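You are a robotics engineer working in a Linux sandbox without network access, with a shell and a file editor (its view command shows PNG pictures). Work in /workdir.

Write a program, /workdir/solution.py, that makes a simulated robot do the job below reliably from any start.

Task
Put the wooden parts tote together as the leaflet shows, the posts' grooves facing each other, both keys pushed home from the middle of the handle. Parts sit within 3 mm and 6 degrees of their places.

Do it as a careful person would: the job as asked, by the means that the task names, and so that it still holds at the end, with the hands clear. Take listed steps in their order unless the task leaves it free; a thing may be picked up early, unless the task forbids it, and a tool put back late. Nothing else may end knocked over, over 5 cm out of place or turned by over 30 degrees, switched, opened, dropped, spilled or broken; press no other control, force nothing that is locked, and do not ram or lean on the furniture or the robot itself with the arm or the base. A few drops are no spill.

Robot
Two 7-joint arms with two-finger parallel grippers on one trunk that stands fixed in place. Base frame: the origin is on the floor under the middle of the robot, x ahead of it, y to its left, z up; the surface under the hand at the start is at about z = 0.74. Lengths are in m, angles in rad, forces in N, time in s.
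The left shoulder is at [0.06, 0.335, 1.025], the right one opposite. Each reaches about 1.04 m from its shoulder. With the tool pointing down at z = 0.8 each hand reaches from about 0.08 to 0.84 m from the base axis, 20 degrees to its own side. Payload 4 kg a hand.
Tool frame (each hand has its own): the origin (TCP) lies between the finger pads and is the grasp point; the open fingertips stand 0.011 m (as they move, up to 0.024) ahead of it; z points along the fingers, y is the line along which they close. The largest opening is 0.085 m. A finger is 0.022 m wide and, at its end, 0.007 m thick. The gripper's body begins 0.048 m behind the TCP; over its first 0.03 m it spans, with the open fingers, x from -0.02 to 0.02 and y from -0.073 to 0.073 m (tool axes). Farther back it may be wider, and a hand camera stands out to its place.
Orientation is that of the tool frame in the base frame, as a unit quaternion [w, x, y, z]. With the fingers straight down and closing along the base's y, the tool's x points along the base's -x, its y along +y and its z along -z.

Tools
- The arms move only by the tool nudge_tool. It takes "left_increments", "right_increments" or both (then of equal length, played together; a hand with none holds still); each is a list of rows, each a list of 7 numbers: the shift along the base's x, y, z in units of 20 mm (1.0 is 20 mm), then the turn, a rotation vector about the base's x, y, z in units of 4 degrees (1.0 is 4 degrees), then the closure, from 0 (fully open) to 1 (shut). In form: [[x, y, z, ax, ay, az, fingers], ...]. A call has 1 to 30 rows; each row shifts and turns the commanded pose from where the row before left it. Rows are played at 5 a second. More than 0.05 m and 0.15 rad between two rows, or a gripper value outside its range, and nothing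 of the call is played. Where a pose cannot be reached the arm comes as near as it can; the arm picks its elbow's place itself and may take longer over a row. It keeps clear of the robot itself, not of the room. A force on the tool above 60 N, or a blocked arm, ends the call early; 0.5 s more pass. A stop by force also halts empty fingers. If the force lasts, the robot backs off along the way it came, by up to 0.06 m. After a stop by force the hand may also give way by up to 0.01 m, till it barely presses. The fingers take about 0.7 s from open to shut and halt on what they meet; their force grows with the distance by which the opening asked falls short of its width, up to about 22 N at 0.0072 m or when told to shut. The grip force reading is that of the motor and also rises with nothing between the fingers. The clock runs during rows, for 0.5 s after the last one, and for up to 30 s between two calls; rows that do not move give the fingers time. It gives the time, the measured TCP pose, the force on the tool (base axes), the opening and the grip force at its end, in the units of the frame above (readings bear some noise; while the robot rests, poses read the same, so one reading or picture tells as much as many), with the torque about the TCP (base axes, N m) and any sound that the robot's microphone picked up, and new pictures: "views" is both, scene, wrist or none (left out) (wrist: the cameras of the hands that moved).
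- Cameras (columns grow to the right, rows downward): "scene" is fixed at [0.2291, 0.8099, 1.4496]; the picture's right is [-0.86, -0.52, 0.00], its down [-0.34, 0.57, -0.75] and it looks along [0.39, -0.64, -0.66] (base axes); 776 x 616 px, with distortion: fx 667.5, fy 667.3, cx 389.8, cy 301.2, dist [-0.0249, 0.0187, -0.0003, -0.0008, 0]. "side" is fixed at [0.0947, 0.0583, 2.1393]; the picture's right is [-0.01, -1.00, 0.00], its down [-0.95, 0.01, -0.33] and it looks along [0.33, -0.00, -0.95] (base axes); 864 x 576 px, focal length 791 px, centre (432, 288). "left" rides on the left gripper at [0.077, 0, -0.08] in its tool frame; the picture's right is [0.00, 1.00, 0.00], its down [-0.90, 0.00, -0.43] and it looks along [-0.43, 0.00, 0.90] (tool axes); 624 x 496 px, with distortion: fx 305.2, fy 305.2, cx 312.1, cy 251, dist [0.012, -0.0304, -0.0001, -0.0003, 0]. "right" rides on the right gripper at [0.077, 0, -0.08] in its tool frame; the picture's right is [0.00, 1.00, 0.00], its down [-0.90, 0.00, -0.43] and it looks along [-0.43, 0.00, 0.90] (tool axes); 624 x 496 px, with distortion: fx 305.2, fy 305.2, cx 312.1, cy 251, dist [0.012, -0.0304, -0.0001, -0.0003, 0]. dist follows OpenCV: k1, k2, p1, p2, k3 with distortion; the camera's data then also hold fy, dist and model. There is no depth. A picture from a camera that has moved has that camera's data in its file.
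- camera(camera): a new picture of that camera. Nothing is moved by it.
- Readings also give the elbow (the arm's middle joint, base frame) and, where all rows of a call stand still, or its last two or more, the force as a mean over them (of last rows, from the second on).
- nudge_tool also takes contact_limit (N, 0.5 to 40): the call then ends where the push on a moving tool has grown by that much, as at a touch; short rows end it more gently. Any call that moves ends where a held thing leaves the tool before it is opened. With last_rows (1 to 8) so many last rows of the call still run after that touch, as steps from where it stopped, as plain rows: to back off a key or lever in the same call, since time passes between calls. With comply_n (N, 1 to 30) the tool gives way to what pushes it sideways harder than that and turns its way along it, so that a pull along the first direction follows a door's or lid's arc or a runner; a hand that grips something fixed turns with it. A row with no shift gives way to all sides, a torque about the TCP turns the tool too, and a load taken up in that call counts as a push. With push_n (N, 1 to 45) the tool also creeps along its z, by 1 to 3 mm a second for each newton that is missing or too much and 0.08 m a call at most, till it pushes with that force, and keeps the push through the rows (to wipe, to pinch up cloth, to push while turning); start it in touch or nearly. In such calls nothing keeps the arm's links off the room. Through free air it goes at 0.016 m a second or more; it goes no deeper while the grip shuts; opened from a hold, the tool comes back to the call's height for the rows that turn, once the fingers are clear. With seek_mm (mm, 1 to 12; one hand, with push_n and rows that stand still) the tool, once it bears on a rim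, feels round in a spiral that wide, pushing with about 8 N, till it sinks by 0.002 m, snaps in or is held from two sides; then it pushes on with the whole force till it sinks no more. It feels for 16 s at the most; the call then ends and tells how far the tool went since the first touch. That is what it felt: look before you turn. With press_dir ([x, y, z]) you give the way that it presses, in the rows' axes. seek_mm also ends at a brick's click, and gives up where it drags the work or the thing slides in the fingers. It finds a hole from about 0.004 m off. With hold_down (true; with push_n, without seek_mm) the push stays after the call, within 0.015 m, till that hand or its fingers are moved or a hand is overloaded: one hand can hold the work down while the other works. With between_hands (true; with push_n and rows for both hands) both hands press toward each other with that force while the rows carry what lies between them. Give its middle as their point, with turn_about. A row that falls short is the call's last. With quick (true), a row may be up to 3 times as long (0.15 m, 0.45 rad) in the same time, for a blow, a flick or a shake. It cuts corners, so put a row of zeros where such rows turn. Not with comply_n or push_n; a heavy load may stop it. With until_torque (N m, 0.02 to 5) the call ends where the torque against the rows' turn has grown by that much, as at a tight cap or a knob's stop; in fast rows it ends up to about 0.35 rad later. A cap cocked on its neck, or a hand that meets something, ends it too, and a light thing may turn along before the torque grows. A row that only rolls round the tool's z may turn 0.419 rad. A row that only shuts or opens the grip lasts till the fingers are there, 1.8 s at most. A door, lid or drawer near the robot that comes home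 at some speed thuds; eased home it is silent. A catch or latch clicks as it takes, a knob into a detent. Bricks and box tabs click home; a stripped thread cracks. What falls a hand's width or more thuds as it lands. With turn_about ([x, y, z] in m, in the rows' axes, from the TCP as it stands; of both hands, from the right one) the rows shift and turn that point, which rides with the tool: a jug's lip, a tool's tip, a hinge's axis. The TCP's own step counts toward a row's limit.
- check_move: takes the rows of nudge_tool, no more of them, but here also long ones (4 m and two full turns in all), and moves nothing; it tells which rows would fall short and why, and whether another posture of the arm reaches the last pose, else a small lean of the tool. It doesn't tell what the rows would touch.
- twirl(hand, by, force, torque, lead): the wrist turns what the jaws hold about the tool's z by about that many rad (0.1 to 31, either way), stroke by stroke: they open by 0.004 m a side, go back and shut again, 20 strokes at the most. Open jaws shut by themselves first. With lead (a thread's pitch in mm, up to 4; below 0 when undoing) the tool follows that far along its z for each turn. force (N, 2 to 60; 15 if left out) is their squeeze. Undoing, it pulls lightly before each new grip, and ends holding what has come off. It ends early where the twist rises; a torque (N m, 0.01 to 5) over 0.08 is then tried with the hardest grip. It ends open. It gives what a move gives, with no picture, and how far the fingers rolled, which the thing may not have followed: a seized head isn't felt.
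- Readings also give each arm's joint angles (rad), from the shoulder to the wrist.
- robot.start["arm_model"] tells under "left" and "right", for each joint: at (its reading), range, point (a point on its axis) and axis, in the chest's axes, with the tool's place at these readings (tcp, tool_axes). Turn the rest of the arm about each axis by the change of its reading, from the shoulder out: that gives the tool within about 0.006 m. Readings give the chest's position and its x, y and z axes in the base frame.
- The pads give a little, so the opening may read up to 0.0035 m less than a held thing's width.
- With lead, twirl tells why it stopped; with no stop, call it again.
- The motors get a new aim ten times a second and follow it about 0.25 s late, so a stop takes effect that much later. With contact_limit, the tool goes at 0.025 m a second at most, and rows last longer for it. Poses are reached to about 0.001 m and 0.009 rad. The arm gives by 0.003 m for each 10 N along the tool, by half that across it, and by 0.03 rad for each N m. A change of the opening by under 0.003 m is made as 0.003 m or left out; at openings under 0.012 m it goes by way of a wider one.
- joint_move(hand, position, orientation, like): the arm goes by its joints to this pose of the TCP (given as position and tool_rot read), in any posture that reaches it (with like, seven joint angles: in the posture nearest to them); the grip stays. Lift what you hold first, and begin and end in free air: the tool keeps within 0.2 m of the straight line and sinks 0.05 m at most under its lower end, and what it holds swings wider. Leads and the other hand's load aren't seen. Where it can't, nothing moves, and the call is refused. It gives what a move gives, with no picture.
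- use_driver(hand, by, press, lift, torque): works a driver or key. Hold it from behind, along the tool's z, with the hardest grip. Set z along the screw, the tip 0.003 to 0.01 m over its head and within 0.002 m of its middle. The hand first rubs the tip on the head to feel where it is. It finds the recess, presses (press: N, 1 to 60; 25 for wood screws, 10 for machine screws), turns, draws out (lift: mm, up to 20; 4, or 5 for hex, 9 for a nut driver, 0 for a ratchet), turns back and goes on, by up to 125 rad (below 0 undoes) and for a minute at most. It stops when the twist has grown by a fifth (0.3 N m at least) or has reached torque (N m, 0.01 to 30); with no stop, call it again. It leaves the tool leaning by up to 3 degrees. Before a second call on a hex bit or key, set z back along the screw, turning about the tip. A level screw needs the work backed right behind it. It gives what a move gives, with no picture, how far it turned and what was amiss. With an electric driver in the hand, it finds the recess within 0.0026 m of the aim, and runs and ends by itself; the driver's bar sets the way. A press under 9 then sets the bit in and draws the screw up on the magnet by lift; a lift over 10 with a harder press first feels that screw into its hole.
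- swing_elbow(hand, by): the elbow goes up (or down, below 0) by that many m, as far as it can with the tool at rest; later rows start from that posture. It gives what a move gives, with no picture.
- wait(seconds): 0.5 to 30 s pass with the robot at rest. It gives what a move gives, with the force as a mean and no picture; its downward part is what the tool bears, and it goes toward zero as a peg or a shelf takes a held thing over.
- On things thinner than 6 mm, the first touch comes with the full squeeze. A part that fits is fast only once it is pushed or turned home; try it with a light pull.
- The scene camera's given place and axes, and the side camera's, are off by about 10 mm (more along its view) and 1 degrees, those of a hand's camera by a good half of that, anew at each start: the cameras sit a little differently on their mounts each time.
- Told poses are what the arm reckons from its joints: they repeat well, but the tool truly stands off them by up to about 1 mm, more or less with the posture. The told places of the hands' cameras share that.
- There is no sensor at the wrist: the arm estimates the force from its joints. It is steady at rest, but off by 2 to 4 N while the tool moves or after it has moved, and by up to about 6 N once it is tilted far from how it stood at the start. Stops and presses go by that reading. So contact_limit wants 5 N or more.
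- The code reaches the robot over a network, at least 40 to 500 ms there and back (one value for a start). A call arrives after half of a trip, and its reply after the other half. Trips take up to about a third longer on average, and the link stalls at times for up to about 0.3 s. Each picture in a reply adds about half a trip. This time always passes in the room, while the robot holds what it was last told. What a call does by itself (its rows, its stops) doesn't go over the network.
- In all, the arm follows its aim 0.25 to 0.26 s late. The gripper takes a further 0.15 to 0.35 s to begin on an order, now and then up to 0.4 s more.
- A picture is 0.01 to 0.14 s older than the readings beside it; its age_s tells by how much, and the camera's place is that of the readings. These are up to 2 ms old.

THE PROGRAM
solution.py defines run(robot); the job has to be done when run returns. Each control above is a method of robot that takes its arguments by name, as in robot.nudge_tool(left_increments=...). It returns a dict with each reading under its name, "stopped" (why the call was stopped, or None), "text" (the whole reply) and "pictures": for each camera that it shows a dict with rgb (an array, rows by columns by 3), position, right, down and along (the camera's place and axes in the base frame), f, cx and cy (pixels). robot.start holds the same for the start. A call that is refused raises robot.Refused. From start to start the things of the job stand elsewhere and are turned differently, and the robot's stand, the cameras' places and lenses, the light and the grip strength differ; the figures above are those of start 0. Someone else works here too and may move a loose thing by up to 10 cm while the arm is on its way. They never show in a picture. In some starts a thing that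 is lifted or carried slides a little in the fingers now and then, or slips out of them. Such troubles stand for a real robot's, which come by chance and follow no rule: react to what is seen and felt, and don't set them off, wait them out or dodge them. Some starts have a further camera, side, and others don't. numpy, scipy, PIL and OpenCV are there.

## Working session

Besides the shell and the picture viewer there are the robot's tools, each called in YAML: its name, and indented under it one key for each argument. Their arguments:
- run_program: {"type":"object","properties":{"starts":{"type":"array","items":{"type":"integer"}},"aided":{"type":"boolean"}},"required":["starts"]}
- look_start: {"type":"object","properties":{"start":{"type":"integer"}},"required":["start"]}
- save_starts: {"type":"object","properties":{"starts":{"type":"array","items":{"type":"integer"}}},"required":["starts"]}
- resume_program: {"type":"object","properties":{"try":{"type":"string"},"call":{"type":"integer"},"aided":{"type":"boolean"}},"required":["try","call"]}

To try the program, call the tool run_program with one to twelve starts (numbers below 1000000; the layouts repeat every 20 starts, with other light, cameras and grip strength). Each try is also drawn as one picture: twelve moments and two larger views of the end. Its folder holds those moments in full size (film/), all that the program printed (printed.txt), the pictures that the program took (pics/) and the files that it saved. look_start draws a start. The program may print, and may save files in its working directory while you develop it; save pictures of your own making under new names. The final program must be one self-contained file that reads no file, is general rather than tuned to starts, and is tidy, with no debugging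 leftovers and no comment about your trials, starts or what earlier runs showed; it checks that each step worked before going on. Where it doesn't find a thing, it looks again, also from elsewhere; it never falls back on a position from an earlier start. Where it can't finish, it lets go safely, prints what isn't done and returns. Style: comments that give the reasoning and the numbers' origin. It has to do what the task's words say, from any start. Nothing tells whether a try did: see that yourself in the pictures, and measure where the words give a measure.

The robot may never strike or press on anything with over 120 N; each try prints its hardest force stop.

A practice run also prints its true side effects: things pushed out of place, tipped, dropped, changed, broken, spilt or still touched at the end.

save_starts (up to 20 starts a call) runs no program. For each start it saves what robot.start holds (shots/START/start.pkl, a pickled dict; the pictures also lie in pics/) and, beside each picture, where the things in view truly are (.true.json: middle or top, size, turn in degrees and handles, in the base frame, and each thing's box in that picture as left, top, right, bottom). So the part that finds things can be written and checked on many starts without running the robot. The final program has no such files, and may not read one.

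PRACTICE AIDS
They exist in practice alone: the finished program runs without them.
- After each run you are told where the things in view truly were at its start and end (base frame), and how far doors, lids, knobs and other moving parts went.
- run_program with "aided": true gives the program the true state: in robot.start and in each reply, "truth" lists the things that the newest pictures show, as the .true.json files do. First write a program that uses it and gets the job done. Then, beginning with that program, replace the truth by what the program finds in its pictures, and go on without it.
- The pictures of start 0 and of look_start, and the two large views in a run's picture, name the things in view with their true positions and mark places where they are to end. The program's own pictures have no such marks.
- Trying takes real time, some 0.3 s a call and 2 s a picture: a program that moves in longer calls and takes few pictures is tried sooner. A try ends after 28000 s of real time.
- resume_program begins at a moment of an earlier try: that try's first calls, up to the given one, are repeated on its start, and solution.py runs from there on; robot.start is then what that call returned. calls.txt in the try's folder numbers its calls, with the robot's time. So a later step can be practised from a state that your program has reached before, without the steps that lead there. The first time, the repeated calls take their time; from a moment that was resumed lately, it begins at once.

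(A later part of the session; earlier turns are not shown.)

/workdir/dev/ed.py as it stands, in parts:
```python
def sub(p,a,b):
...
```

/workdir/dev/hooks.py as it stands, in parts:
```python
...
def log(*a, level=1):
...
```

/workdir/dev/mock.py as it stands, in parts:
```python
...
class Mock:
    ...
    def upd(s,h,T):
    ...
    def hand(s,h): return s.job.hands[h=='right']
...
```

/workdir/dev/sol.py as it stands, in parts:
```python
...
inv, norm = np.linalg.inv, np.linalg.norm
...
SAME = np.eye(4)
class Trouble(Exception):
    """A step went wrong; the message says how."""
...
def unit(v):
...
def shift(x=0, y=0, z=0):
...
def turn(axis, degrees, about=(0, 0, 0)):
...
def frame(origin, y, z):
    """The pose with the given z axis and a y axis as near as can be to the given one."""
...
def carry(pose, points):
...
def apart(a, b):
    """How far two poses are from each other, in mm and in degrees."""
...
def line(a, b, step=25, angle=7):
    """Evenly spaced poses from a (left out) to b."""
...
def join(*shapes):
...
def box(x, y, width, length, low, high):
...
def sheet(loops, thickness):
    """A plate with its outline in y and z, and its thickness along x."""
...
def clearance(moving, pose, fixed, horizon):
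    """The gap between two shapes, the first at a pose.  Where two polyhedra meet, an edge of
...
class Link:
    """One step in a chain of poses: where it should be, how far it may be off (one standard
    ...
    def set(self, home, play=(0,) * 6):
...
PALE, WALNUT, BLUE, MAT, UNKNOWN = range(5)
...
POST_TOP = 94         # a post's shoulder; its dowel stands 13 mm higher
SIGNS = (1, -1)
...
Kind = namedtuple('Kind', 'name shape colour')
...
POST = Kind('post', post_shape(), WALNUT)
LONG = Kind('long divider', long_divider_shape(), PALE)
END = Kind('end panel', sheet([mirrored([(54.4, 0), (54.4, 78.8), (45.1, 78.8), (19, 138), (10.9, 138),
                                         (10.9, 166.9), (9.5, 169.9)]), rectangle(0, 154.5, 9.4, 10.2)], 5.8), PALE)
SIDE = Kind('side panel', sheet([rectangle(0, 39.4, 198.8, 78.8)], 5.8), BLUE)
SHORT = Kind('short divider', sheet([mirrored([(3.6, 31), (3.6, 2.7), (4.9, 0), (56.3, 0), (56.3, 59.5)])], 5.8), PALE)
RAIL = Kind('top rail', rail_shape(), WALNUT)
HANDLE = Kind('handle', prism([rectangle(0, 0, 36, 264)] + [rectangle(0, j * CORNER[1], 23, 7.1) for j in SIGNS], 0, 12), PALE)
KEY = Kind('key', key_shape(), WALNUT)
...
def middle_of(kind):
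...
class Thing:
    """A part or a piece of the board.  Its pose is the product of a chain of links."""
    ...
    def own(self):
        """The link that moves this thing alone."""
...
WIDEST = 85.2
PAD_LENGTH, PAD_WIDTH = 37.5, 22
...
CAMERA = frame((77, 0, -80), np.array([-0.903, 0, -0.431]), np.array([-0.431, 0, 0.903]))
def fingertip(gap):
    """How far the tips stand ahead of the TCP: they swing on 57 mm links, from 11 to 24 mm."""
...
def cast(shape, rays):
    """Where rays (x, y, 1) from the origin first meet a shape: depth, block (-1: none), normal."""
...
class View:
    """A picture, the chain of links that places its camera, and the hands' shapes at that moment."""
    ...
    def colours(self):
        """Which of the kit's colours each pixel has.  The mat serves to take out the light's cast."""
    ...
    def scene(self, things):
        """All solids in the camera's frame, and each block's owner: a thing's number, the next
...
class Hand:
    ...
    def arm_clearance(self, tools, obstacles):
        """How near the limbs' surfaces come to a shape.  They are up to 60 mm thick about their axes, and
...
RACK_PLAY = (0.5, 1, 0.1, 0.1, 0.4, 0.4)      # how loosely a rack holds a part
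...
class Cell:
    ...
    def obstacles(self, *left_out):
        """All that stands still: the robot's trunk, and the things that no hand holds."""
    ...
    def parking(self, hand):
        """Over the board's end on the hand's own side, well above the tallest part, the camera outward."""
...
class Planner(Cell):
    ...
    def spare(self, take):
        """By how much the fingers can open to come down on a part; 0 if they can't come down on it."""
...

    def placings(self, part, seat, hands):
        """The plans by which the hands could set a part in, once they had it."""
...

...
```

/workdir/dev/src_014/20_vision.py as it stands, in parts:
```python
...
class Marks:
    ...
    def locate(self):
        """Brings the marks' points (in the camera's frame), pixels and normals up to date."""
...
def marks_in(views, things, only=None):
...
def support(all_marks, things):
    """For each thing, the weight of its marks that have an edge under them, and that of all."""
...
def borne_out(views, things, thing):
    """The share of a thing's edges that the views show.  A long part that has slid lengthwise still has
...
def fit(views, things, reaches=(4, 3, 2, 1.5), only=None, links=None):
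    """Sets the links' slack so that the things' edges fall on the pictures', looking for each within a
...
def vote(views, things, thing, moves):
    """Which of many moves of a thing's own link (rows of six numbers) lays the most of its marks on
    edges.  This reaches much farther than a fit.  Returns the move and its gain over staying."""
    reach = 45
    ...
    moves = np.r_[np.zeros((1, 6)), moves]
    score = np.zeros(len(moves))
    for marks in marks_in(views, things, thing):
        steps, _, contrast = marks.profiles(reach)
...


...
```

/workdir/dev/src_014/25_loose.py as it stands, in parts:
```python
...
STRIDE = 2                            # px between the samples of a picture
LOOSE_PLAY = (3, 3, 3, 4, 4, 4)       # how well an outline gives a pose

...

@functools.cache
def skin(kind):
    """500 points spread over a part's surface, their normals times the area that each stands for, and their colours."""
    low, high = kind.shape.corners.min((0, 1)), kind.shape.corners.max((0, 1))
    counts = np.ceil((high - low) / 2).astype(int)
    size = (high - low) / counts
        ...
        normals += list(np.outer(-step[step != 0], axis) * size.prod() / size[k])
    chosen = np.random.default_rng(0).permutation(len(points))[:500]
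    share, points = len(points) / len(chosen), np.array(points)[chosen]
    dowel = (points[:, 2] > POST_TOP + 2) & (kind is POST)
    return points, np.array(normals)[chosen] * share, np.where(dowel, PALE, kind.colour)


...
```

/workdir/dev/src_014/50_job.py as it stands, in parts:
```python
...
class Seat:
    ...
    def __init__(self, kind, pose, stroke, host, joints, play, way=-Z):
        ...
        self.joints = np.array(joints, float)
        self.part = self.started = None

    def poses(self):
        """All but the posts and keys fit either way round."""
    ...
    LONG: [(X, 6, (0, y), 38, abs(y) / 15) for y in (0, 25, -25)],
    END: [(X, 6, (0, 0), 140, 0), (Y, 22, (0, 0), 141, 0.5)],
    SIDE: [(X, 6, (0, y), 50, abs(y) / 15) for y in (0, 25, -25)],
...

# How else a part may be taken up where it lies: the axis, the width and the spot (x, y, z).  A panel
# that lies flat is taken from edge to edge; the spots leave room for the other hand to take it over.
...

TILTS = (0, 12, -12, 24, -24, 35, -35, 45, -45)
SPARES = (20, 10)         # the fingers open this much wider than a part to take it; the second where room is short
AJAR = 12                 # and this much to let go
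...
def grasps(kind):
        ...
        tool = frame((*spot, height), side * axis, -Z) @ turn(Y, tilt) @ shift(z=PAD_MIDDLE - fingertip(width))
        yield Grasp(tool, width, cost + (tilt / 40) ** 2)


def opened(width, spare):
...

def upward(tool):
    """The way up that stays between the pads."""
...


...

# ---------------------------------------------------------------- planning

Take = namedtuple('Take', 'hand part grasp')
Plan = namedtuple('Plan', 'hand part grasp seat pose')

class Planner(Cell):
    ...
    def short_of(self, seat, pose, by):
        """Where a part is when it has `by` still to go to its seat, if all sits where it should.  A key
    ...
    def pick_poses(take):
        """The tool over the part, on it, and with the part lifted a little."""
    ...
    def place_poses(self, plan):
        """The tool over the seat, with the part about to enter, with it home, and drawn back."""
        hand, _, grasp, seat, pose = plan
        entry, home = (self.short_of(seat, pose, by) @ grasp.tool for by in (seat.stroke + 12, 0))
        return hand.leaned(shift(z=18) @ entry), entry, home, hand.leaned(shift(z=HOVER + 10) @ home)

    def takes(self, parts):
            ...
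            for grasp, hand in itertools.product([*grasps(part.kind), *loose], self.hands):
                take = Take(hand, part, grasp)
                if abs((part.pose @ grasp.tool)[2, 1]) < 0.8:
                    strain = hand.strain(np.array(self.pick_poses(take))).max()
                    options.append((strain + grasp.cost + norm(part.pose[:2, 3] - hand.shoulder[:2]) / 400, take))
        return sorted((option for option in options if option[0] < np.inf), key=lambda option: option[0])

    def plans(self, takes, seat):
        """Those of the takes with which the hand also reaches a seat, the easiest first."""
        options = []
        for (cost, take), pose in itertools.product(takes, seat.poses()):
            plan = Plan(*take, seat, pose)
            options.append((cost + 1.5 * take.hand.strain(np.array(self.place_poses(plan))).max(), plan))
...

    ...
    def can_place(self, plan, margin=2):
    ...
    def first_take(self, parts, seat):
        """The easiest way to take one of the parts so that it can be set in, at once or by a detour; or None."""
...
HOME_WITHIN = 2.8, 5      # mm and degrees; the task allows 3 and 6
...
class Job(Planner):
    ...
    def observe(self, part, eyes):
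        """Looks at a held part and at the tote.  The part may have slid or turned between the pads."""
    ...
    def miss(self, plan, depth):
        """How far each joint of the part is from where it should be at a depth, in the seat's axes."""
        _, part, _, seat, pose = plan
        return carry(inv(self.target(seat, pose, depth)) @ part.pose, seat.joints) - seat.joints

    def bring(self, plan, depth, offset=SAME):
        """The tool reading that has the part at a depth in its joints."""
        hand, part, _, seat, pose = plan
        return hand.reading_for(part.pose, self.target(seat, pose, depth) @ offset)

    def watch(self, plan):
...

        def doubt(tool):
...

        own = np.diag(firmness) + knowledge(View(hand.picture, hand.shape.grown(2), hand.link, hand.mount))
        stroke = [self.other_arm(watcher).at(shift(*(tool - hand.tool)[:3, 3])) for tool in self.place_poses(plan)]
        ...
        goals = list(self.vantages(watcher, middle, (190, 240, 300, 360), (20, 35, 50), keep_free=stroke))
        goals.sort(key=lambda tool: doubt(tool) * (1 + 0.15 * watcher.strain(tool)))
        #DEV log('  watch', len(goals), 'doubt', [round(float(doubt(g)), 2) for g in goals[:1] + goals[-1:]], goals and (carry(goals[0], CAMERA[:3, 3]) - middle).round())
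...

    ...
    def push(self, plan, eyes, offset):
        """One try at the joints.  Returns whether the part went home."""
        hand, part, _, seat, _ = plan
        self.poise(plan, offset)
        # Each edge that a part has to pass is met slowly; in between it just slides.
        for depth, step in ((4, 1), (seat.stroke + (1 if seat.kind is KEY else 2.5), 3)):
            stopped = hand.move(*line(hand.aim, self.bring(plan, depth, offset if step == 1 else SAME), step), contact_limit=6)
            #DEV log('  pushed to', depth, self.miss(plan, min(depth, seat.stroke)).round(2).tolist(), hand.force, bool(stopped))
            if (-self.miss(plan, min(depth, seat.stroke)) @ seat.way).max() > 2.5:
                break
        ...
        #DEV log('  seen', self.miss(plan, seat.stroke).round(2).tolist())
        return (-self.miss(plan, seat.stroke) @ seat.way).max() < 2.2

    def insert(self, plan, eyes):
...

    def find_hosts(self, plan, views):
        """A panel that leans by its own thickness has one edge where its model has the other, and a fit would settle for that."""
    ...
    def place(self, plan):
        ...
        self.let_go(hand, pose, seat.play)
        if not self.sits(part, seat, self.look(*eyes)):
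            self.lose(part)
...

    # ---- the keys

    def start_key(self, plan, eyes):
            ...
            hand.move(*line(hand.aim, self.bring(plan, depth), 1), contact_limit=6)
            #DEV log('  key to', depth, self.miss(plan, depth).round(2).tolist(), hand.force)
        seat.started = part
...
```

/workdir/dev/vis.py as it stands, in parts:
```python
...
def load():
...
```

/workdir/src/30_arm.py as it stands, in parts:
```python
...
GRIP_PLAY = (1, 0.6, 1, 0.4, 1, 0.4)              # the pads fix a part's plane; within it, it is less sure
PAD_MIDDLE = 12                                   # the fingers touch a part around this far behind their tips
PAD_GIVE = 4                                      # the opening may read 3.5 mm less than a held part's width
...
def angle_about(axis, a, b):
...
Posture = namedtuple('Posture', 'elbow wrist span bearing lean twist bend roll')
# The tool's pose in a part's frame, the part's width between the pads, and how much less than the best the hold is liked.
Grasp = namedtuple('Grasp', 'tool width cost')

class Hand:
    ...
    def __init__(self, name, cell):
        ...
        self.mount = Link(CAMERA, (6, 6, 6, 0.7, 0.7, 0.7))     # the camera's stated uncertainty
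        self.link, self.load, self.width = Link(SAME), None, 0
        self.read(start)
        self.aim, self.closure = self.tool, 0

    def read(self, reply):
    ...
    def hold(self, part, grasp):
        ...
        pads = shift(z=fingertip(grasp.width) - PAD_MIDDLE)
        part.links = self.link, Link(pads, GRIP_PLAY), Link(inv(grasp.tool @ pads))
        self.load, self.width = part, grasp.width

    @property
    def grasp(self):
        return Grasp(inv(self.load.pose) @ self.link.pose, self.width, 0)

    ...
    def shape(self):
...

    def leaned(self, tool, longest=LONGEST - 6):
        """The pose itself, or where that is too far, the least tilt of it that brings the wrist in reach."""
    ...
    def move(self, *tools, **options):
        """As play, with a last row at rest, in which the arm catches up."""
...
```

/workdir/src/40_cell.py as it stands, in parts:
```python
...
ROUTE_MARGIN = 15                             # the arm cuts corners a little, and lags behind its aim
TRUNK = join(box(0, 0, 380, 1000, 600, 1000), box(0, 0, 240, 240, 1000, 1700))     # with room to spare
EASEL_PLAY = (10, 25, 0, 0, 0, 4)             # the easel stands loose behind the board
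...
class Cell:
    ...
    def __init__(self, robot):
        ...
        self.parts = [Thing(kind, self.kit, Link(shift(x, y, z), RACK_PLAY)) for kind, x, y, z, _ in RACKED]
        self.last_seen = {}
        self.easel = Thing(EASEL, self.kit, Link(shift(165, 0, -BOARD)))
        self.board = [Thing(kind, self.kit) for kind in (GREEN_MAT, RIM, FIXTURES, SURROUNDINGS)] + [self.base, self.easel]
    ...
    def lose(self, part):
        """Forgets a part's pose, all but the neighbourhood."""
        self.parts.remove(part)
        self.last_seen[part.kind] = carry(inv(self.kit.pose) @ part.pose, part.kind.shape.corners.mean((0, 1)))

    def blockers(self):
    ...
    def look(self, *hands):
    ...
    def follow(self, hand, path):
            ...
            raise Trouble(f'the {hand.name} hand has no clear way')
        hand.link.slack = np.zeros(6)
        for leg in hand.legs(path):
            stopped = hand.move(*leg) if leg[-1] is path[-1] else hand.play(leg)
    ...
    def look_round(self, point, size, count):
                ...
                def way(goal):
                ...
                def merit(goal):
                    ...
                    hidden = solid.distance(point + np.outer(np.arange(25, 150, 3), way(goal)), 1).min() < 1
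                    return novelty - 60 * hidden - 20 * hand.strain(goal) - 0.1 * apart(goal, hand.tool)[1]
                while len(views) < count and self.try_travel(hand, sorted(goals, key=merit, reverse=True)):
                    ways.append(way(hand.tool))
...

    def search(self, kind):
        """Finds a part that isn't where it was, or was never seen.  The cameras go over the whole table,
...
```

```bash
cd /workdir/dev && python3 - <<'E'
from ed import sub
s=open('../src/50_job.py').read()
a=s.index('# How else a part may be taken up'); b=s.index('TILTS = (0')
s=s[:a]+s[b:]
a=s.index('def upward(tool)'); b=s.index('# ---------------------------------------------------------------- planning')
s=s[:a]+'''def way_off(tool):
    """The way by which the open fingers leave a part: upward between the pads, or backward if these lie nearly level."""
    return unit(Z - tool[:3, 1] * tool[2, 1]) if abs(tool[2, 1]) < 0.7 else -tool[:3, 2]


def deepest_hold(part, facing, strip, others, everything):
    """The hold on a strip of a part's surface that goes as deep as the things around it allow, or None.
    The strip is as wide as a pad, and given in a frame that faces as the tool is to."""
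    tips = strip[:, 2].min() + 26
    while (held := strip[strip[:, 2] < tips]).size:
        low, high = held[:, 1].min(), held[:, 1].max()
        pads = held[held[:, 1] < low + 0.6], held[held[:, 1] > high - 0.6]
        area, width = GRAIN ** 2 * min(map(len, pads)), high - low
        tool, lack = facing @ shift(0, (low + high) / 2, tips - fingertip(min(width, WIDEST))), 3
        if width < WIDEST - SPARES[-1] and area >= 30 and norm((pads[0].mean(0) - pads[1].mean(0))[::2]) < 4:
            lack = 1.3 - clearance(opened(width, SPARES[-1]), tool, everything, 2)
            lack = lack if lack > 0 else 1.3 - clearance(opened(width, 0), tool, others, 2)
            if lack <= 0:
                # A small patch, far from the part's middle, lets the part turn under its own weight.
                lever = norm(pads[0].mean(0)[::2] - carry(inv(facing) @ part.pose, middle_of(part.kind))[::2])
                return Grasp(inv(part.pose) @ tool, width, 1 + tool[2, 2] + (40 + lever) / area, area)
        tips -= (lack + 0.3) / max(-facing[2, 2], 0.4)
    return None


def loose_grasps(part, others):
    """Holds on any two opposite faces of a part, from above or aslant, all along it."""
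    points, everything = carry(part.pose, surface(part.kind)[0]), join(others, part.solid)
    step = min(12, np.ptp(points, axis=0).max() / 7)
    for closing, side, tilt in itertools.product(part.pose[:3, :3].T, SIGNS, range(-75, 76, 15)):
        facing = frame(points.mean(0), side * closing, closing * closing[2] - Z) @ turn(Y, tilt)
        local = carry(inv(facing), points)
        for x in np.arange(local[:, 0].min() - 4, local[:, 0].max() + 5, step) if facing[2, 2] < -0.2 else ():
            strip = local[abs(local[:, 0] - x) < PAD_WIDTH / 2] - x * X
            if grasp := deepest_hold(part, facing @ shift(x), strip, others, everything):
                yield grasp


'''+s[b:]
s=s.replace('upward(tool)','way_off(tool)')
open('../src/50_job.py','w').write(s)
sub('50_job.py','SPARES = (20, 10)         # the fingers open this much wider than a part to take it; the second where room is short','SPARES = (20, 10, 5)      # the fingers open this much wider than a part to take it, as room allows')
sub('50_job.py','yield Grasp(tool, width, cost + (tilt / 40) ** 2)','yield Grasp(tool, width, cost + (tilt / 40) ** 2, FIRM)')
sub('30_arm.py','''# The tool's pose in a part's frame, the part's width between the pads, and how much less than the best the hold is liked.
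Grasp = namedtuple('Grasp', 'tool width cost')''','''# The tool's pose in a part's frame, the part's width between the pads, how much less than the best
# the hold is liked, and how many mm2 of the part lie against a pad.
Grasp = namedtuple('Grasp', 'tool width cost area')''')
sub('30_arm.py','''PAD_MIDDLE = 12  ''','''FIRM = 130                                        # mm2 on a pad; with less, a part has thrice that play
PAD_MIDDLE = 12  ''')
sub('30_arm.py','''        part.links = self.link, Link(pads, GRIP_PLAY), Link(inv(grasp.tool @ pads))
        self.load, self.width = part, grasp.width

    @property
    def grasp(self):
        return Grasp(inv(self.load.pose) @ self.link.pose, self.width, 0)''','''        play = np.multiply(GRIP_PLAY, 1 if grasp.area >= FIRM else 3)
        part.links = self.link, Link(pads, play), Link(inv(grasp.tool @ pads))
        self.load, self.width, self.area = part, grasp.width, grasp.area

    @property
    def grasp(self):
        return Grasp(inv(self.load.pose) @ self.link.pose, self.width, 0, self.area)''')
sub('30_arm.py','self.link, self.load, self.width = Link(SAME), None, 0','self.link, self.load, self.width, self.area = Link(SAME), None, 0, 0')
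sub('25_loose.py','''@functools.cache
def skin(kind):
    """500 points spread over a part's surface, their normals times the area that each stands for, and their colours."""
    low, high = kind.shape.corners.min((0, 1)), kind.shape.corners.max((0, 1))
    counts = np.ceil((high - low) / 2).astype(int)''','''@functools.cache
def surface(kind):
    """Points on a grid all over a part's surface, and their normals times the area that each stands for."""
    low, high = kind.shape.corners.min((0, 1)), kind.shape.corners.max((0, 1))
    counts = np.ceil((high - low) / GRAIN).astype(int)''')
sub('25_loose.py','''    chosen = np.random.default_rng(0).permutation(len(points))[:500]
    share, points = len(points) / len(chosen), np.array(points)[chosen]
    dowel = (points[:, 2] > POST_TOP + 2) & (kind is POST)
    return points, np.array(normals)[chosen] * share, np.where(dowel, PALE, kind.colour)
''','''    return np.array(points), np.array(normals)


@functools.cache
def skin(kind):
    """500 of the surface's points that stand for all, with their normals and their colours."""
    points, normals = surface(kind)
    chosen = np.random.default_rng(0).permutation(len(points))[:500]
    dowel = (points[chosen, 2] > POST_TOP + 2) & (kind is POST)
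    return points[chosen], normals[chosen] * len(points) / len(chosen), np.where(dowel, PALE, kind.colour)
''')
sub('25_loose.py','''LOOSE_PLAY = (3''','''GRAIN = 2                             # mm between the samples of a surface
LOOSE_PLAY = (3''')
sub('50_job.py','''                take = Take(hand, part, grasp)
                if abs((part.pose @ grasp.tool)[2, 1]) < 0.8:
                    strain = hand.strain(np.array(self.pick_poses(take))).max()
                    options.append((strain + grasp.cost + norm(part.pose[:2, 3] - hand.shoulder[:2]) / 400, take))
''','''                take = Take(hand, part, grasp)
                if (part.pose @ grasp.tool)[2, 2] < -0.2:
                    strain = hand.strain(np.array(self.pick_poses(take))).max()
                    options.append((strain + grasp.cost + norm(part.pose[:2, 3] - hand.shoulder[:2]) / 400, take))
''')
sub('50_job.py','''        """Those of the takes with which the hand also reaches a seat, the easiest first."""
        options = []
        for (cost, take), pose in itertools.product(takes, seat.poses()):
''','''        """Those of the takes that hold firmly and with which the hand also reaches a seat, the easiest first."""
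        options = []
        takes = [(cost, take) for cost, take in takes if take.grasp.area >= FIRM * (0.3 if seat.kind is KEY else 1)]
        for (cost, take), pose in itertools.product(takes, seat.poses()):
''')
E
cat > cover.py <<'E'
"""planner coverage over simulated resting poses: cover.py file [indices]"""
import sys,pickle,numpy as np,time
file=sys.argv[1]; idx=list(map(int,sys.argv[2:])); sys.argv=['mock','-1']
from mock import *
KINDS={k.name:k for k in (POST,LONG,END,SIDE,SHORT,RAIL,HANDLE,KEY)}
def setup(c):
    s,k,keys=starts.load(c['start']); m=Mock(s); m.keys=keys; job=m.job=Job(m); job.kit.set(shift(*k,754)); job.easel.links[-1].set(c['easel'])
    job.parts=[]
    for name,pose,seat in c['others']:
        t=Thing(KINDS[name],job.kit,Link(inv(job.kit.pose)@pose,RACK_PLAY)); job.parts.append(t)
        if seat is not None:
            t.links=(*job.base.links,Link(inv(job.base.pose)@pose,job.seats[seat].play)); t.seat=job.seats[seat]; t.seat.part=t
    part=Thing(KINDS[c['kind']],job.kit,Link(inv(job.kit.pose)@c['pose'],LOOSE_PLAY)); job.parts.append(part)
    for h in job.hands: m.upd(h.name,job.parking(h)); h.read(m.r); h.aim=h.tool
    return job,part,job.seats[c['seat']]
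if __name__=='__main__':
    cases=pickle.load(open(file,'rb'))
    for n in idx or range(len(cases)):
        c=cases[n]; job,part,seat=setup(c); t=time.time(); mid=carry(part.own.pose,middle_of(part.kind))
        if mid[2]<-30: print(n,c['kind'],'FLOOR',(inv(job.kit.pose)@c['drop'])[:3,3].round(),flush=True); continue
        take=job.first_take([part],seat); how='NONE'
        if take: how='direct' if any(job.can_place(p) for p in job.plans([(0,take)],seat)) else 'detour'
        print(n,c['kind'],how,'mid',mid.round(),'up',part.pose[2,:3].round(2),take and (take.hand.name,round(take.grasp.width),int(take.grasp.area),round(take.grasp.cost,1)),'t',round(time.time()-t),flush=True)
E
(timeout 560 python3 cover.py d1.pkl $(seq 0 3 210) > /tmp/c1.txt 2>&1 & timeout 560 python3 cover.py d2.pkl $(seq 0 3 206) > /tmp/c2.txt 2>&1; wait); cat /tmp/c1.txt /tmp/c2.txt | cut -c1-130 | head -70
```

```text
0 post detour mid [66. 55. 29.] up [ 1. -0. -0.] ('left', 22, 264, np.float64(0.2)) t 1
3 post NONE mid [  -5. -214.   11.] up [ 1.  0. -0.] None t 0
6 post direct mid [-129. -310.   53.] up [0. 0. 1.] ('right', 22, 130, 0.4) t 1
9 post direct mid [ -96. -254.   54.] up [ 0. -0.  1.] ('right', 22, 130, 0.0) t 1
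12 long divider detour mid [15. -1. 21.] up [-1. -0.  0.] ('left', 66, 88, np.float64(0.6)) t 3
15 end panel direct mid [  9. 116. 176.] up [ 0.13 -0.12  0.99] ('left', 6, 130, 0.1) t 1
18 end panel direct mid [  14. -121.   83.] up [0.27 0.   0.96] ('left', 6, 130, 0.1) t 1
21 side panel direct mid [60. -1. 57.] up [ 0. -0.  1.] ('left', 6, 130, 0.1) t 1
24 side panel detour mid [ 46. 121. 101.] up [-0.22 -0.97 -0.09] ('left', 6, 568, np.float64(0.3)) t 5
27 short divider direct mid [ -32. -197.   43.] up [ 0. -0.  1.] ('right', 6, 130, 0.7) t 2
30 short divider detour mid [ -24. -129.   58.] up [-0.31 -0.94  0.15] ('right', 60, 76, np.float64(0.9)) t 4
33 short divider detour mid [  68. -201.   16.] up [-1. -0. -0.] ('right', 60, 120, np.float64(0.5)) t 5
36 top rail detour mid [-119.  202.   12.] up [-0.    0.06 -1.  ] ('left', 22, 228, np.float64(0.3)) t 2
39 top rail detour mid [-46.  -4. 109.] up [-0.94 -0.   -0.34] ('left', 9, 480, np.float64(0.3)) t 26
42 handle detour mid [-132.    3.   18.] up [ 0.02 -0.06 -1.  ] ('left', 36, 264, np.float64(0.3)) t 2
45 key direct mid [-124. -118.    8.] up [-0. -0.  1.] ('left', 16, 130, 0.0) t 1
48 key NONE mid [-43. -27.  37.] up [0. 1. 0.] None t 1
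51 key NONE mid [ -42. -147.    8.] up [ 0. -0.  1.] None t 1
54 post direct mid [ 60. 105.  57.] up [0. 0. 1.] ('left', 22, 130, 0.0) t 1
57 post detour mid [-107. -431.    9.] up [-0.   -0.95 -0.3 ] ('right', 22, 356, np.float64(0.2)) t 1
60 post detour mid [-154.  -77.   31.] up [0. 1. 0.] ('right', 22, 264, np.float64(0.2)) t 1
63 post direct mid [ -92. -171.   53.] up [0. 0. 1.] ('right', 22, 130, 0.1) t 1
66 long divider direct mid [ 49. 132.  32.] up [-0.36  0.    0.93] ('left', 6, 572, np.float64(0.2)) t 1
69 end panel direct mid [ -32. -167.   76.] up [-0.81  0.53  0.27] ('right', 22, 132, np.float64(1.0)) t 1
72 end panel detour mid [ -29. -183.   76.] up [-0.92 -0.36 -0.14] ('right', 22, 56, np.float64(2.1)) t 3
75 side panel detour mid [-145.  199.   20.] up [-1. -0.  0.] ('left', 79, 128, np.float64(0.5)) t 4
78 side panel direct mid [ 45. 285.  39.] up [0. 0. 1.] ('left', 6, 130, 0.0) t 1
81 short divider NONE mid [  -2. -212.   16.] up [-1.  0.  0.] None t 0
84 short divider direct mid [  0. -51.  48.] up [0.01 0.   1.  ] ('right', 6, 200, np.float64(0.4)) t 1
87 short divider direct mid [ 0. 30. 76.] up [-0. -0.  1.] ('left', 6, 572, np.float64(0.1)) t 1
90 top rail direct mid [-37. 190.  22.] up [-0. -0.  1.] ('left', 22, 228, np.float64(0.5)) t 1
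93 top rail direct mid [-140.  284.   12.] up [-0.  0.  1.] ('left', 22, 224, np.float64(0.4)) t 1
96 handle direct mid [-155.    1.   14.] up [-0. -0.  1.] ('left', 36, 130, 0.0) t 2
99 key direct mid [ -31. -306.    8.] up [-0. -0.  1.] ('right', 16, 130, 0.5) t 1
102 key direct mid [ -44. -368.    8.] up [ 0. -0.  1.] ('right', 16, 130, 0.5) t 1
105 post direct mid [ -75. -193.   11.] up [ 1.  0. -0.] ('left', 22, 132, np.float64(1.1)) t 1
108 post direct mid [  -6. -200.   53.] up [0. 0. 1.] ('right', 22, 130, 0.1) t 1
111 post direct mid [-102. -120.   53.] up [0. 0. 1.] ('right', 22, 130, 0.1) t 1
114 post detour mid [-130. -194.   21.] up [-0.  1.  0.] ('right', 22, 308, np.float64(0.1)) t 2
117 long divider direct mid [100. 285.  47.] up [-0. -0.  1.] ('left', 6, 130, 0.1) t 1
120 end panel detour mid [ 50. 148.  52.] up [-0.78  0.6  -0.18] ('left', 6, 520, np.float64(0.6)) t 2
123 end panel direct mid [  14. -169.   90.] up [ 0.62 -0.07  0.78] ('right', 6, 130, 0.1) t 1
126 side panel NONE mid [103. 284.  16.] up [-1. -0. -0.] None t 1
129 side panel direct mid [-83.   3.  51.] up [-0.67  0.06  0.74] ('left', 6, 130, 0.0) t 1
132 short divider detour mid [ -63. -211.   11.] up [ 0.97 -0.02 -0.26] ('left', 60, 72, np.float64(0.8)) t 3
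135 short divider detour mid [ -57. -225.   13.] up [ 0.97  0.06 -0.24] ('right', 60, 108, np.float64(0.5)) t 3
138 short divider direct mid [ 13. -53. 105.] up [-0.6   0.07  0.8 ] ('right', 6, 444, np.float64(0.5)) t 1
141 top rail NONE mid [121.  49.   5.] up [0. 0. 1.] None t 1
144 top rail NONE mid [-121.   28.   10.] up [-0.62 -0.   -0.78] None t 1
147 handle direct mid [-154.   -1.   14.] up [0. 0. 1.] ('left', 36, 280, np.float64(0.3)) t 2
150 key detour mid [ -48. -278.    8.] up [-0.  0.  1.] ('right', 16, 130, 0.0) t 2
153 key detour mid [-128. -106.    7.] up [ 0.98 -0.19  0.  ] ('left', 12, 40, np.float64(1.7)) t 1
156 key direct mid [-181. -427.   -6.] up [ 0. -0.  1.] ('right', 16, 130, 0.0) t 1
159 post direct mid [ 65. 105.  65.] up [0.11 0.   0.99] ('left', 22, 130, 0.0) t 1
162 post NONE mid [ -75. -203.   11.] up [ 0. -1. -0.] None t 1
165 post detour mid [-162. -101.   31.] up [ 0.  1. -0.] ('right', 22, 308, np.float64(0.1)) t 1
168 post direct mid [ -64. -109.   72.] up [-0. -0.  1.] ('right', 22, 130, 0.0) t 1
171 long divider direct mid [-0. -0. 51.] up [ 0. -0.  1.] ('left', 6, 130, 0.0) t 1
174 end panel direct mid [ 100. -341.   85.] up [-0. -0.  1.] ('right', 6, 264, np.float64(0.3)) t 1
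177 end panel detour mid [-109. -151.   51.] up [-0.29  0.95 -0.14] ('right', 6, 512, np.float64(0.2)) t 3
180 side panel direct mid [-10. 283.  39.] up [-0. -0.  1.] ('left', 6, 130, 0.0) t 1
183 side panel detour mid [ 89. 282.  16.] up [-1.  0. -0.] ('left', 79, 132, np.float64(0.3)) t 4
186 short divider detour mid [19. 24. 63.] up [ 0.64 -0.77 -0.  ] ('left', 60, 112, np.float64(0.4)) t 4
189 short divider direct mid [ -1. -51.  48.] up [-0.01 -0.    1.  ] ('left', 6, 130, 0.7) t 2
192 short divider direct mid [ 12. -27. 113.] up [ 0.03 -0.31  0.95] ('left', 6, 512, np.float64(0.1)) t 1
195 top rail direct mid [-80. 285.  12.] up [-0. -0.  1.] ('left', 22, 130, 0.1) t 1
198 top rail direct mid [-140.  285.   12.] up [-0. -0.  1.] ('left', 22, 130, 0.1) t 1
201 handle direct mid [-155.    0.   14.] up [0. 0. 1.] ('left', 36, 130, 0.1) t 2
204 key direct mid [-108. -156.    8.] up [-0.  0.  1.] ('left', 16, 112, np.float64(0.5)) t 1
207 key direct mid [-103. -106.    8.] up [-0.  0.  1.] ('right', 16, 130, 1.4) t 1
```

```bash
cd /workdir/dev; cat /tmp/c1.txt /tmp/c2.txt | awk '{for(i=1;i<=NF;i++) if($i=="direct"||$i=="detour"||$i=="NONE"||$i=="FLOOR") n[$i]++} END{for(k in n) print k,n[k]}'; grep -h "NONE\|FLOOR" /tmp/c2.txt | cut -c1-110; tail -n 2 /tmp/c2.txt | cut -c1-120
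```

```text
NONE 15
direct 80
detour 45
21 side panel NONE mid [-17. 279.  16.] up [ 1. -0. -0.] None t 1
36 top rail NONE mid [149.   5.   4.] up [ 0.11 -0.01  0.99] None t 1
123 end panel NONE mid [  94. -212.   33.] up [ 0.88 -0.    0.47] None t 3
132 short divider NONE mid [ -75. -204.   10.] up [ 0.97 -0.   -0.24] None t 1
168 long divider NONE mid [139. 287.   7.] up [-0.94  0.03 -0.35] None t 1
183 short divider NONE mid [  -4. -205.   16.] up [-1. -0. -0.] None t 0
201 key NONE mid [-36. -83.  26.] up [ 1. -0.  0.] None t 0
201 key NONE mid [-36. -83.  26.] up [ 1. -0.  0.] None t 0
204 key direct mid [  1. -71. 176.] up [ 0. -0.  1.] ('left', 16, 130, 0.0) t 1
```

```bash
cd /workdir/dev && cat > why.py <<'E'
"""why.py file idx...: counts and a picture for planner failures"""
import sys; args=sys.argv[1:]; sys.argv=['cover','x']
from cover import *
import cv2
def render(job,part,extra=(),az=210,el=50,size=300,dist=420):
    c=carry(part.pose,middle_of(part.kind)); out=carry(turn(Z,az)@turn(Y,-el),X)
    cam=frame(c+dist*out,-Z,-out); things=job.things+[Thing(Kind('h',s,UNKNOWN),Link(SAME)) for s in extra]
    v=View(dict(rgb=np.zeros((size,size,3)),f=size*1.3,cx=size/2,cy=size/2),box(0,0,1,1,-900,-899),Link(cam))
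    rays=v.rays(np.argwhere(np.ones((size,size)))[:,::-1].astype(float)); scene,owners=v.scene(things)
    d,b,n=map(np.concatenate,zip(*(cast(scene,r) for r in np.array_split(rays,30))))
    cols=np.array([(255,60,60) if t is part else (90,90,255) if t.kind.name=='h' else [(220,190,130),(130,90,60),(60,110,170),(70,140,110),(170,170,170)][t.kind.colour] for t in things]+[(0,0,0)]*2)
    return np.uint8(cols[owners[b]]*(.55+.45*abs(n@unit(np.array([.5,.7,.5]))))[:,None]).reshape(size,size,3)
if __name__=='__main__':
  ims=[]
  for a in args:
    f,n=a.split(':'); c=pickle.load(open(f'd{f}.pkl','rb'))[int(n)]; job,part,seat=setup(c)
    g=list(loose_grasps(part,job.obstacles(part))); takes=job.takes([part]); ok=[t for _,t in takes if job.spare(t)]
    print(a,c['kind'],c['kit'],'grasps',len(g),'takes',len(takes),'spare',len(ok),sorted({(t.hand.name,round(t.grasp.width)) for t in ok}),'placings',{p.hand.name for p in job.placings(part,seat,job.hands)})
    im=render(job,part,dist=200 if part.kind is KEY else 380); cv2.putText(im,a,(4,16),0,.5,(255,255,255)); ims.append(im)
  vis.sheet(ims,cols=5)
E
python3 why.py 1:3 1:48 1:51 1:81 1:126 1:141 1:144 1:162 2:21 2:36 2:123 2:132 2:168 2:183 2:201
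```

```text
1:3 post [615. 120.] grasps 0 takes 8 spare 0 [] placings {'left', 'right'}
1:48 key [615. 120.] grasps 0 takes 24 spare 0 [] placings {'left', 'right'}
1:51 key [615. 120.] grasps 0 takes 63 spare 0 [] placings {'left', 'right'}
1:81 short divider [465. -30.] grasps 0 takes 0 spare 0 [] placings {'left', 'right'}
1:126 side panel [665.  20.] grasps 10 takes 0 spare 0 [] placings {'left', 'right'}
1:141 top rail [665.  20.] grasps 45 takes 0 spare 0 [] placings {'left', 'right'}
1:144 top rail [665.  20.] grasps 1 takes 1 spare 0 [] placings {'left', 'right'}
1:162 post [565.  70.] grasps 0 takes 10 spare 0 [] placings {'left', 'right'}
2:21 side panel [615.  20.] grasps 0 takes 0 spare 0 [] placings {'left', 'right'}
2:36 top rail [615.  20.] grasps 75 takes 33 spare 0 [] placings {'left', 'right'}
2:123 end panel [565. -30.] grasps 44 takes 52 spare 13 [('left', 22), ('right', 22)] placings {'left', 'right'}
2:132 short divider [565. -30.] grasps 0 takes 0 spare 0 [] placings {'left', 'right'}
2:168 long divider [515.  70.] grasps 167 takes 153 spare 0 [] placings {'left', 'right'}
2:183 short divider [515.  70.] grasps 0 takes 0 spare 0 [] placings {'left', 'right'}
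2:201 key [515.  70.] grasps 0 takes 0 spare 0 [] placings {'left', 'right'}
```

View /workdir/v/a.png

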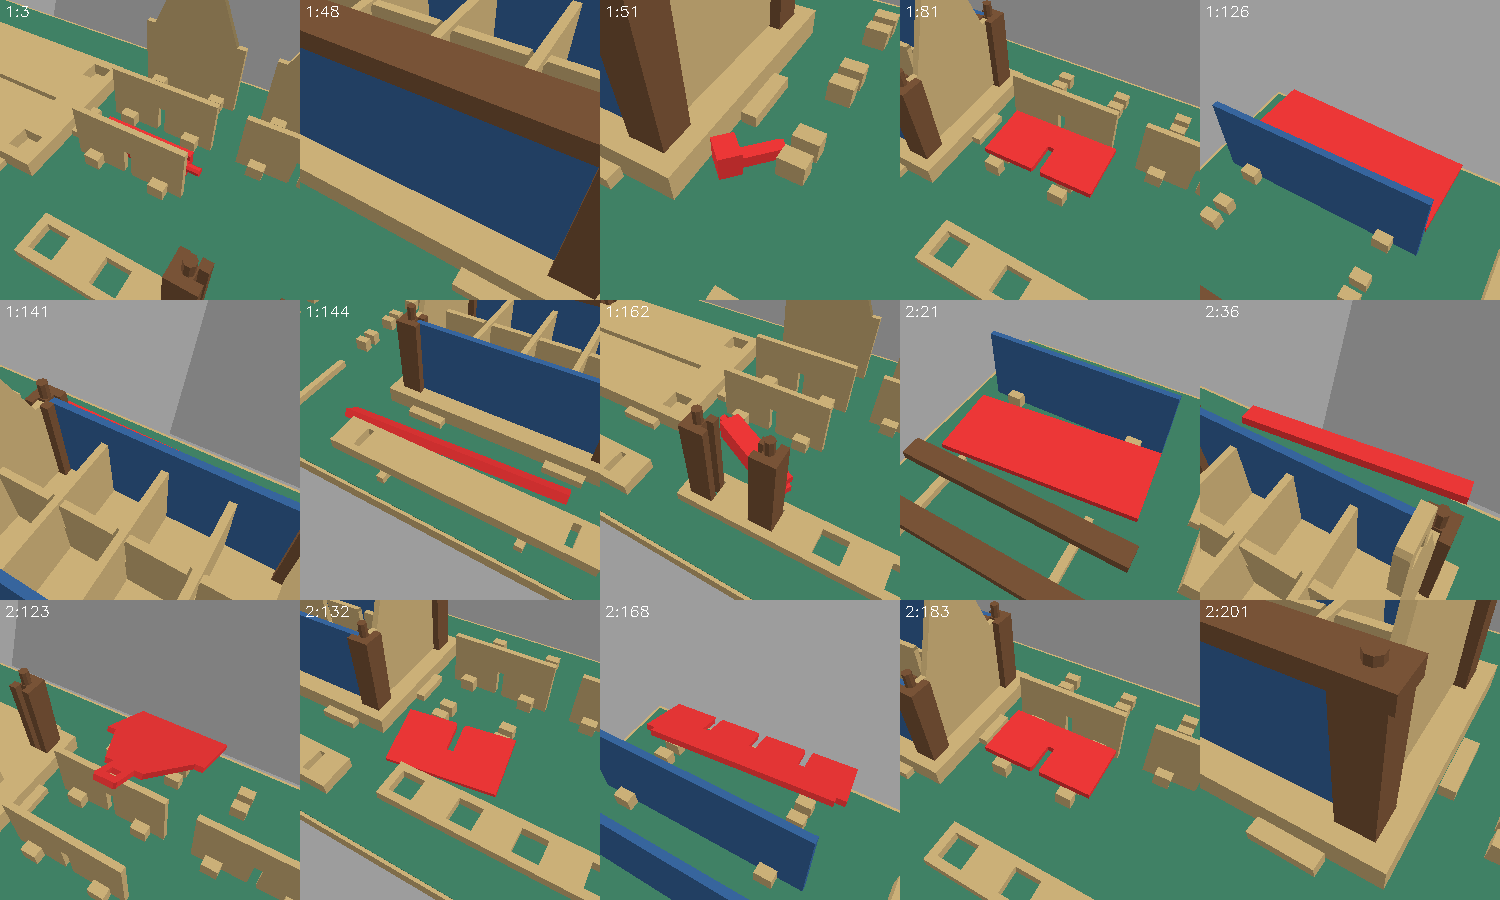

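```bash
cd /workdir/dev && cat > w2.py <<'E'
import sys; sys.argv=['why']
from why import *
for f,n in ((2,36),(2,168),(1,141)):
    c=pickle.load(open(f'd{f}.pkl','rb'))[n]; job,part,seat=setup(c); takes=job.takes([part]); ev=join(job.obstacles(part),part.solid)
    for cost,t in takes[:200:25]:
        over,on,_=job.pick_poses(t); way=[over]+line(over,on,8)
        print(n,t.hand.name,round(cost,1),round(t.grasp.width),on[:3,2].round(2),'arm',round(t.hand.arm_clearance(way,ev)),[round(clearance(opened(t.grasp.width,5),w,ev,5),1) for w in way])
E
python3 w2.py
```

```text
36 left 3.2 22 [ 0.03 -0.87 -0.5 ] arm -14 [np.float64(5.0), np.float64(5.0), np.float64(5.0), np.float64(5.0), np.float64(5.0), np.float64(2.6), np.float64(2.0)]
36 left 4.3 22 [-0.01 -0.71 -0.7 ] arm -6 [np.float64(5.0), np.float64(5.0), np.float64(5.0), np.float64(5.0), np.float64(5.0), np.float64(3.1), np.float64(1.7)]
168 left 2.9 66 [-0.35 -0.04 -0.94] arm 2 [np.float64(5.0), np.float64(5.0), np.float64(5.0), np.float64(5.0), np.float64(5.0), np.float64(2.6), np.float64(2.1)]
168 left 3.1 66 [-0.31 -0.29 -0.9 ] arm 2 [np.float64(5.0), np.float64(5.0), np.float64(5.0), np.float64(5.0), np.float64(5.0), np.float64(2.8), np.float64(2.1)]
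168 left 3.4 66 [-0.35 -0.04 -0.94] arm 2 [np.float64(5.0), np.float64(5.0), np.float64(5.0), np.float64(5.0), np.float64(5.0), np.float64(2.5), np.float64(2.5)]
168 left 3.6 66 [-0.31 -0.29 -0.9 ] arm 2 [np.float64(5.0), np.float64(5.0), np.float64(5.0), np.float64(5.0), np.float64(5.0), np.float64(3.1), np.float64(2.1)]
168 left 3.8 66 [-0.32  0.68 -0.66] arm -6 [np.float64(5.0), np.float64(5.0), np.float64(5.0), np.float64(5.0), np.float64(5.0), np.float64(2.5), np.float64(1.5)]
168 left 4.5 66 [-0.18 -0.73 -0.66] arm -26 [np.float64(5.0), np.float64(5.0), np.float64(5.0), np.float64(5.0), np.float64(4.6), np.float64(2.4), np.float64(1.6)]
168 left 6.4 60 [-0.31 -0.29 -0.9 ] arm -7 [np.float64(5.0), np.float64(5.0), np.float64(5.0), np.float64(5.0), np.float64(5.0), np.float64(2.8), np.float64(1.6)]
```

```bash
cd /workdir/dev && python3 - <<'E'
from ed import sub
sub('40_cell.py','TRUNK = join(box(0, 0, 380, 1000, 600, 1000), box(0, 0, 240, 240, 1000, 1700))','TRUNK = join(box(0, 0, 380, 1000, 600, 930), box(0, 0, 240, 240, 930, 1700))')
# ---- dislike
sub('30_arm.py','''        self.aim, self.closure = self.tool, 0
''','''        self.aim, self.goal, self.closure = self.tool, self.tool, 0
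        self.mishaps = []       # the poses that it was bound for when something went wrong
''')
sub('30_arm.py','''    def leaned(self, tool''','''    def dislike(self, tool):
        """As strain, for coming near a pose at which something went wrong, so that the next attempt differs."""
        return sum(max(2 - apart(tool @ CAMERA, other @ CAMERA)[0] / 75, 0) for other in self.mishaps)

    def leaned(self, tool''')
sub('40_cell.py','''        hand.link.slack = np.zeros(6)
        for leg in''','''        hand.link.slack, hand.goal = np.zeros(6), path[-1]
        for leg in''')
sub('40_cell.py','''- 20 * hand.strain(goal) - 0.1 * apart(goal, hand.tool)[1]
                while''','''- 20 * (hand.strain(goal) + hand.dislike(goal)) - 0.1 * apart(goal, hand.tool)[1]
                while''')
# ---- lost parts
sub('40_cell.py','''        self.last_seen = {}
''','''        self.lost = []      # the kind of each part that is yet to be looked for, and where it last was
''')
sub('40_cell.py','''        self.last_seen[part.kind] = carry(inv(self.kit.pose) @ part.pose, part.kind.shape.corners.mean((0, 1)))
''','''        self.lost.append((part.kind, carry(inv(self.kit.pose) @ part.pose, middle_of(part.kind))))
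        if part.seat:
            part.seat.part = part.seat.started = None
''')
s=open('../src/40_cell.py').read()
a=s.index('    def search(self, kind):')
s=s[:a]+'''    def audit(self, views):
        """Gives up the poses of the parts that some views ought to show plainly, and don't."""
        for thing, (found, expected) in support(marks_in(views, self.things), self.things).items():
            #DEV if thing in self.parts and expected > 60 and found < 0.55 * expected: log('   audit', thing.kind.name, round(found), round(expected))
            if thing in self.parts and expected > 100 and found < 0.3 * expected:
                self.lose(thing)

    def search(self, kind, spots):
        """Looks for a part around some spots on the board, first from one side and then from three.  Each
        patch that could be the part gets a close look.  Returns the part, or None."""
        size = np.ptp(kind.shape.corners, axis=(0, 1)).max()
        checked = []
        for count, spot in itertools.product((1, 3), carry(self.kit.pose, spots)):
            patches = self.patches(kind, self.look_round(spot, 400, count))
            patches.sort(key=lambda patch: abs(np.log(patch[1])) + norm(patch[0] - spot) / 300)
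            #DEV log('  patches', kind.name, [(*(p - self.kit.pose[:3, 3]).round().tolist(), round(float(a), 2)) for p, a in patches])
            for point, _ in patches[:3]:
                if sum(norm(point - other) < 20 + size / 4 for other in checked) < min(count, 2):
                    checked.append(point)
                    views = self.look_round(point, size, 4)
                    again = [p for p, _ in self.patches(kind, views) if norm(p - point) < 15 + size / 3]
                    part = again and locate(kind, views, self.things, np.median(again, axis=0), self.kit)
                    if part:
                        part.own.set(part.own.pose, LOOSE_PLAY)
                        #DEV log('FOUND', kind.name, carry(part.own.pose, middle_of(kind)).round(1), 'up', part.pose[2, :3].round(2), 'heading', round(angle_about(Z, X, part.pose[:3, 1] * (1, 1, 0))))
                        self.parts.append(part)
                        self.audit(views)
                        return part
        return None
'''
open('../src/40_cell.py','w').write(s)
# ---- vote prior
sub('20_vision.py','''    edges.  This reaches much farther than a fit.  Returns the move and its gain over staying."""''','''    edges.  This reaches much farther than a fit.  Returns the move and its gain over staying.  Each mm
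    costs half a mark, lest a long thing be moved along its length for nothing."""''')
sub('20_vision.py','''    score = np.zeros(len(moves))
    for marks in marks_in(views, things, thing):''','''    score = -0.5 * norm(moves[:, :3], axis=1)
    for marks in marks_in(views, things, thing):''')
# ---- job
sub('50_job.py','''        self.part = self.started = None
''','''        self.part = self.started = None
        self.attempts = self.pushes = 0
''')
sub('50_job.py','''    END: [(X, 6, (0, 0), 140, 0), (Y, 22, (0, 0), 141, 0.5)],''','''    END: [(X, 6, (0, 0), 140, 0), (Y, 22, (0, 0), 141, 0.5), *((X, 6, (0, j * 32), 86, 2) for j in SIGNS)],''')
sub('50_job.py','''Plan = namedtuple('Plan', 'hand part grasp seat pose')''','''# The hand lets go `early`, by so many mm, where it has no room to take the part all the way.
Plan = namedtuple('Plan', 'hand part grasp seat pose early', defaults=[0])''')
sub('50_job.py','''        hand, _, grasp, seat, pose = plan
        entry, home = (self.short_of(seat, pose, by) @ grasp.tool for by in (seat.stroke + 12, 0))''','''        hand, _, grasp, seat, pose, early = plan
        entry, home = (self.short_of(seat, pose, by) @ grasp.tool for by in (seat.stroke + 12, early))''')
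sub('50_job.py','''                    strain = hand.strain(np.array(self.pick_poses(take))).max()
''','''                    tools = self.pick_poses(take)
                    strain = hand.strain(np.array(tools)).max() + hand.dislike(tools[0])
''')
s=open('../src/50_job.py').read()
s=s.replace('hand, part, _, seat, pose = plan','hand, part, _, seat, pose, _ = plan').replace('_, part, _, seat, pose = plan','_, part, _, seat, pose, _ = plan').replace('hand, part, _, seat, _ = plan','hand, part, _, seat, _, early = plan')
open('../src/50_job.py','w').write(s)
sub('50_job.py','''        own = np.diag(firmness) + knowledge''','''        firmness[columns[part.own]][[0, 2]] = 5 ** -2       # the part may have slid by several mm
        own = np.diag(firmness) + knowledge''')
sub('50_job.py','doubt(tool) * (1 + 0.15 * watcher.strain(tool)))','doubt(tool) * (1 + 0.15 * watcher.strain(tool) + 0.5 * watcher.dislike(tool)))')
sub('50_job.py','''        for depth, step in ((4, 1), (seat.stroke + (1 if seat.kind is KEY else 2.5), 3)):
            stopped = hand.move(''','''        for depth, step in ((4, 1), (seat.stroke + (-early or 2.5), 3)):
            hand.move(''')
sub('50_job.py',"hand.force, bool(stopped))","hand.force)")
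sub('50_job.py','''        return (-self.miss(plan, seat.stroke) @ seat.way).max() < 2.2
''','''        return self.miss(plan, seat.stroke - early)[:, 2].max() < 2.2
''')
sub('50_job.py','''            if (-self.miss(plan, min(depth, seat.stroke)) @ seat.way).max() > 2.5:''','''            if self.miss(plan, min(depth, seat.stroke))[:, 2].max() > 2.5:''')
s=open('../src/50_job.py').read()
a=s.index("        hand, part, _, seat, _, early = plan\n        sideways"); b=s.index('    def find_hosts')
s=s[:a]+'''        hand, part, _, seat, _, _ = plan
        for _ in range(3):
            hand.move(*line(hand.aim, self.bring(plan, -3), 4), contact_limit=15)
            self.observe(part, eyes)
            if not self.can_place(plan._replace(grasp=hand.grasp), 0.3):
                raise Trouble(f'the {part.kind.name} has slid too far in the fingers')
            seat.pushes += 1
            if self.push(plan, eyes, shift(*carry(turn(Z, 137 * seat.pushes), 0.5 * (seat.pushes > 2) * X))):
                return
            hand.move(*line(hand.aim, shift(z=3 - self.miss(plan, 0)[:, 2].min()) @ hand.aim, 4), contact_limit=15)
        raise Trouble(f'the {part.kind.name} would not go in')

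'''+s[b:]
a=s.index("        if not self.sits(part, seat, self.look(*eyes)):"); b=s.index('    # ---- the keys')
s=s[:a]+'''        if not (self.sits(part, seat, self.look(*eyes)) or self.sits(part, seat, self.look_at_tote(), 0.6)):
            raise Trouble(f'the {part.kind.name} did not stay in its place')

    def look_at_tote(self):
        return self.look_round(carry(self.base.pose, 80 * Z), 150, 4)

    def sits(self, part, seat, views, least=0.45):
        """Whether the views show a part in its seat, by at least a share of its edges.  If they show it stuck above, its
        model is left there; if they don't show it, it counts as lost."""
        part.own.set(part.own.home, np.maximum(seat.play, LIFT_PLAY))
        lifts = np.array([(0, 0, z, *np.radians([tip, lean]), 0) for z in range(31) for tip in range(-10, 11) for lean in (-3, 0, 3)])
        lift, gain = vote(views, self.things, part, lifts)
        part.own.slack = lift * (gain > 25)
        fit(views, self.things, (4, 3), only=part)
        fit(views, self.things, (2, 1.5))
        share, middle = borne_out(views, self.things, part), shift(*middle_of(part.kind))
        length, degrees = apart(part.own.home @ middle, part.own.pose @ middle)
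        #DEV log('  SITS', part.kind.name, round(share, 2), round(length, 2), round(degrees, 2), part.own.slack[:3].round(2), np.degrees(part.own.slack[3:]).round(2), 'gain', round(gain))
        if share > least and length < HOME_WITHIN[0] and degrees < HOME_WITHIN[1]:
            part.own.play = Link(SAME, seat.play).play
            fit(views, self.things, (2, 1.5))
            part.seat, seat.part = seat, part
        return bool(part.seat)

'''+s[b:]
open('../src/50_job.py','w').write(s)
E
grep -n "SITS" ../runs/014_start{20,23,25,27,28,30,37}/log.txt | awk '{k=$4; if($5!~/^[0-9]/){k=k$5; s=$6} else s=$5; if(!(k in m)||s<m[k]) m[k]=s} END{for(k in m) print k,m[k]}'; sed -n '/# ---- the whole/,$p' ../src/50_job.py | head -5
```

```text
SITStop rail
sidepanel 0.91
key 0.87
toprail 0.78
SITSend panel
SITShandle 0.74
SITSlong divider
SITSpost 0.79
SITSkey 0.71
SITSside panel
shortdivider 0.91
handle 0.86
endpanel 0.92
SITSshort divider
    # ---- the whole

    def holder(self):
        return next((hand for hand in self.hands if hand.load), None)
```

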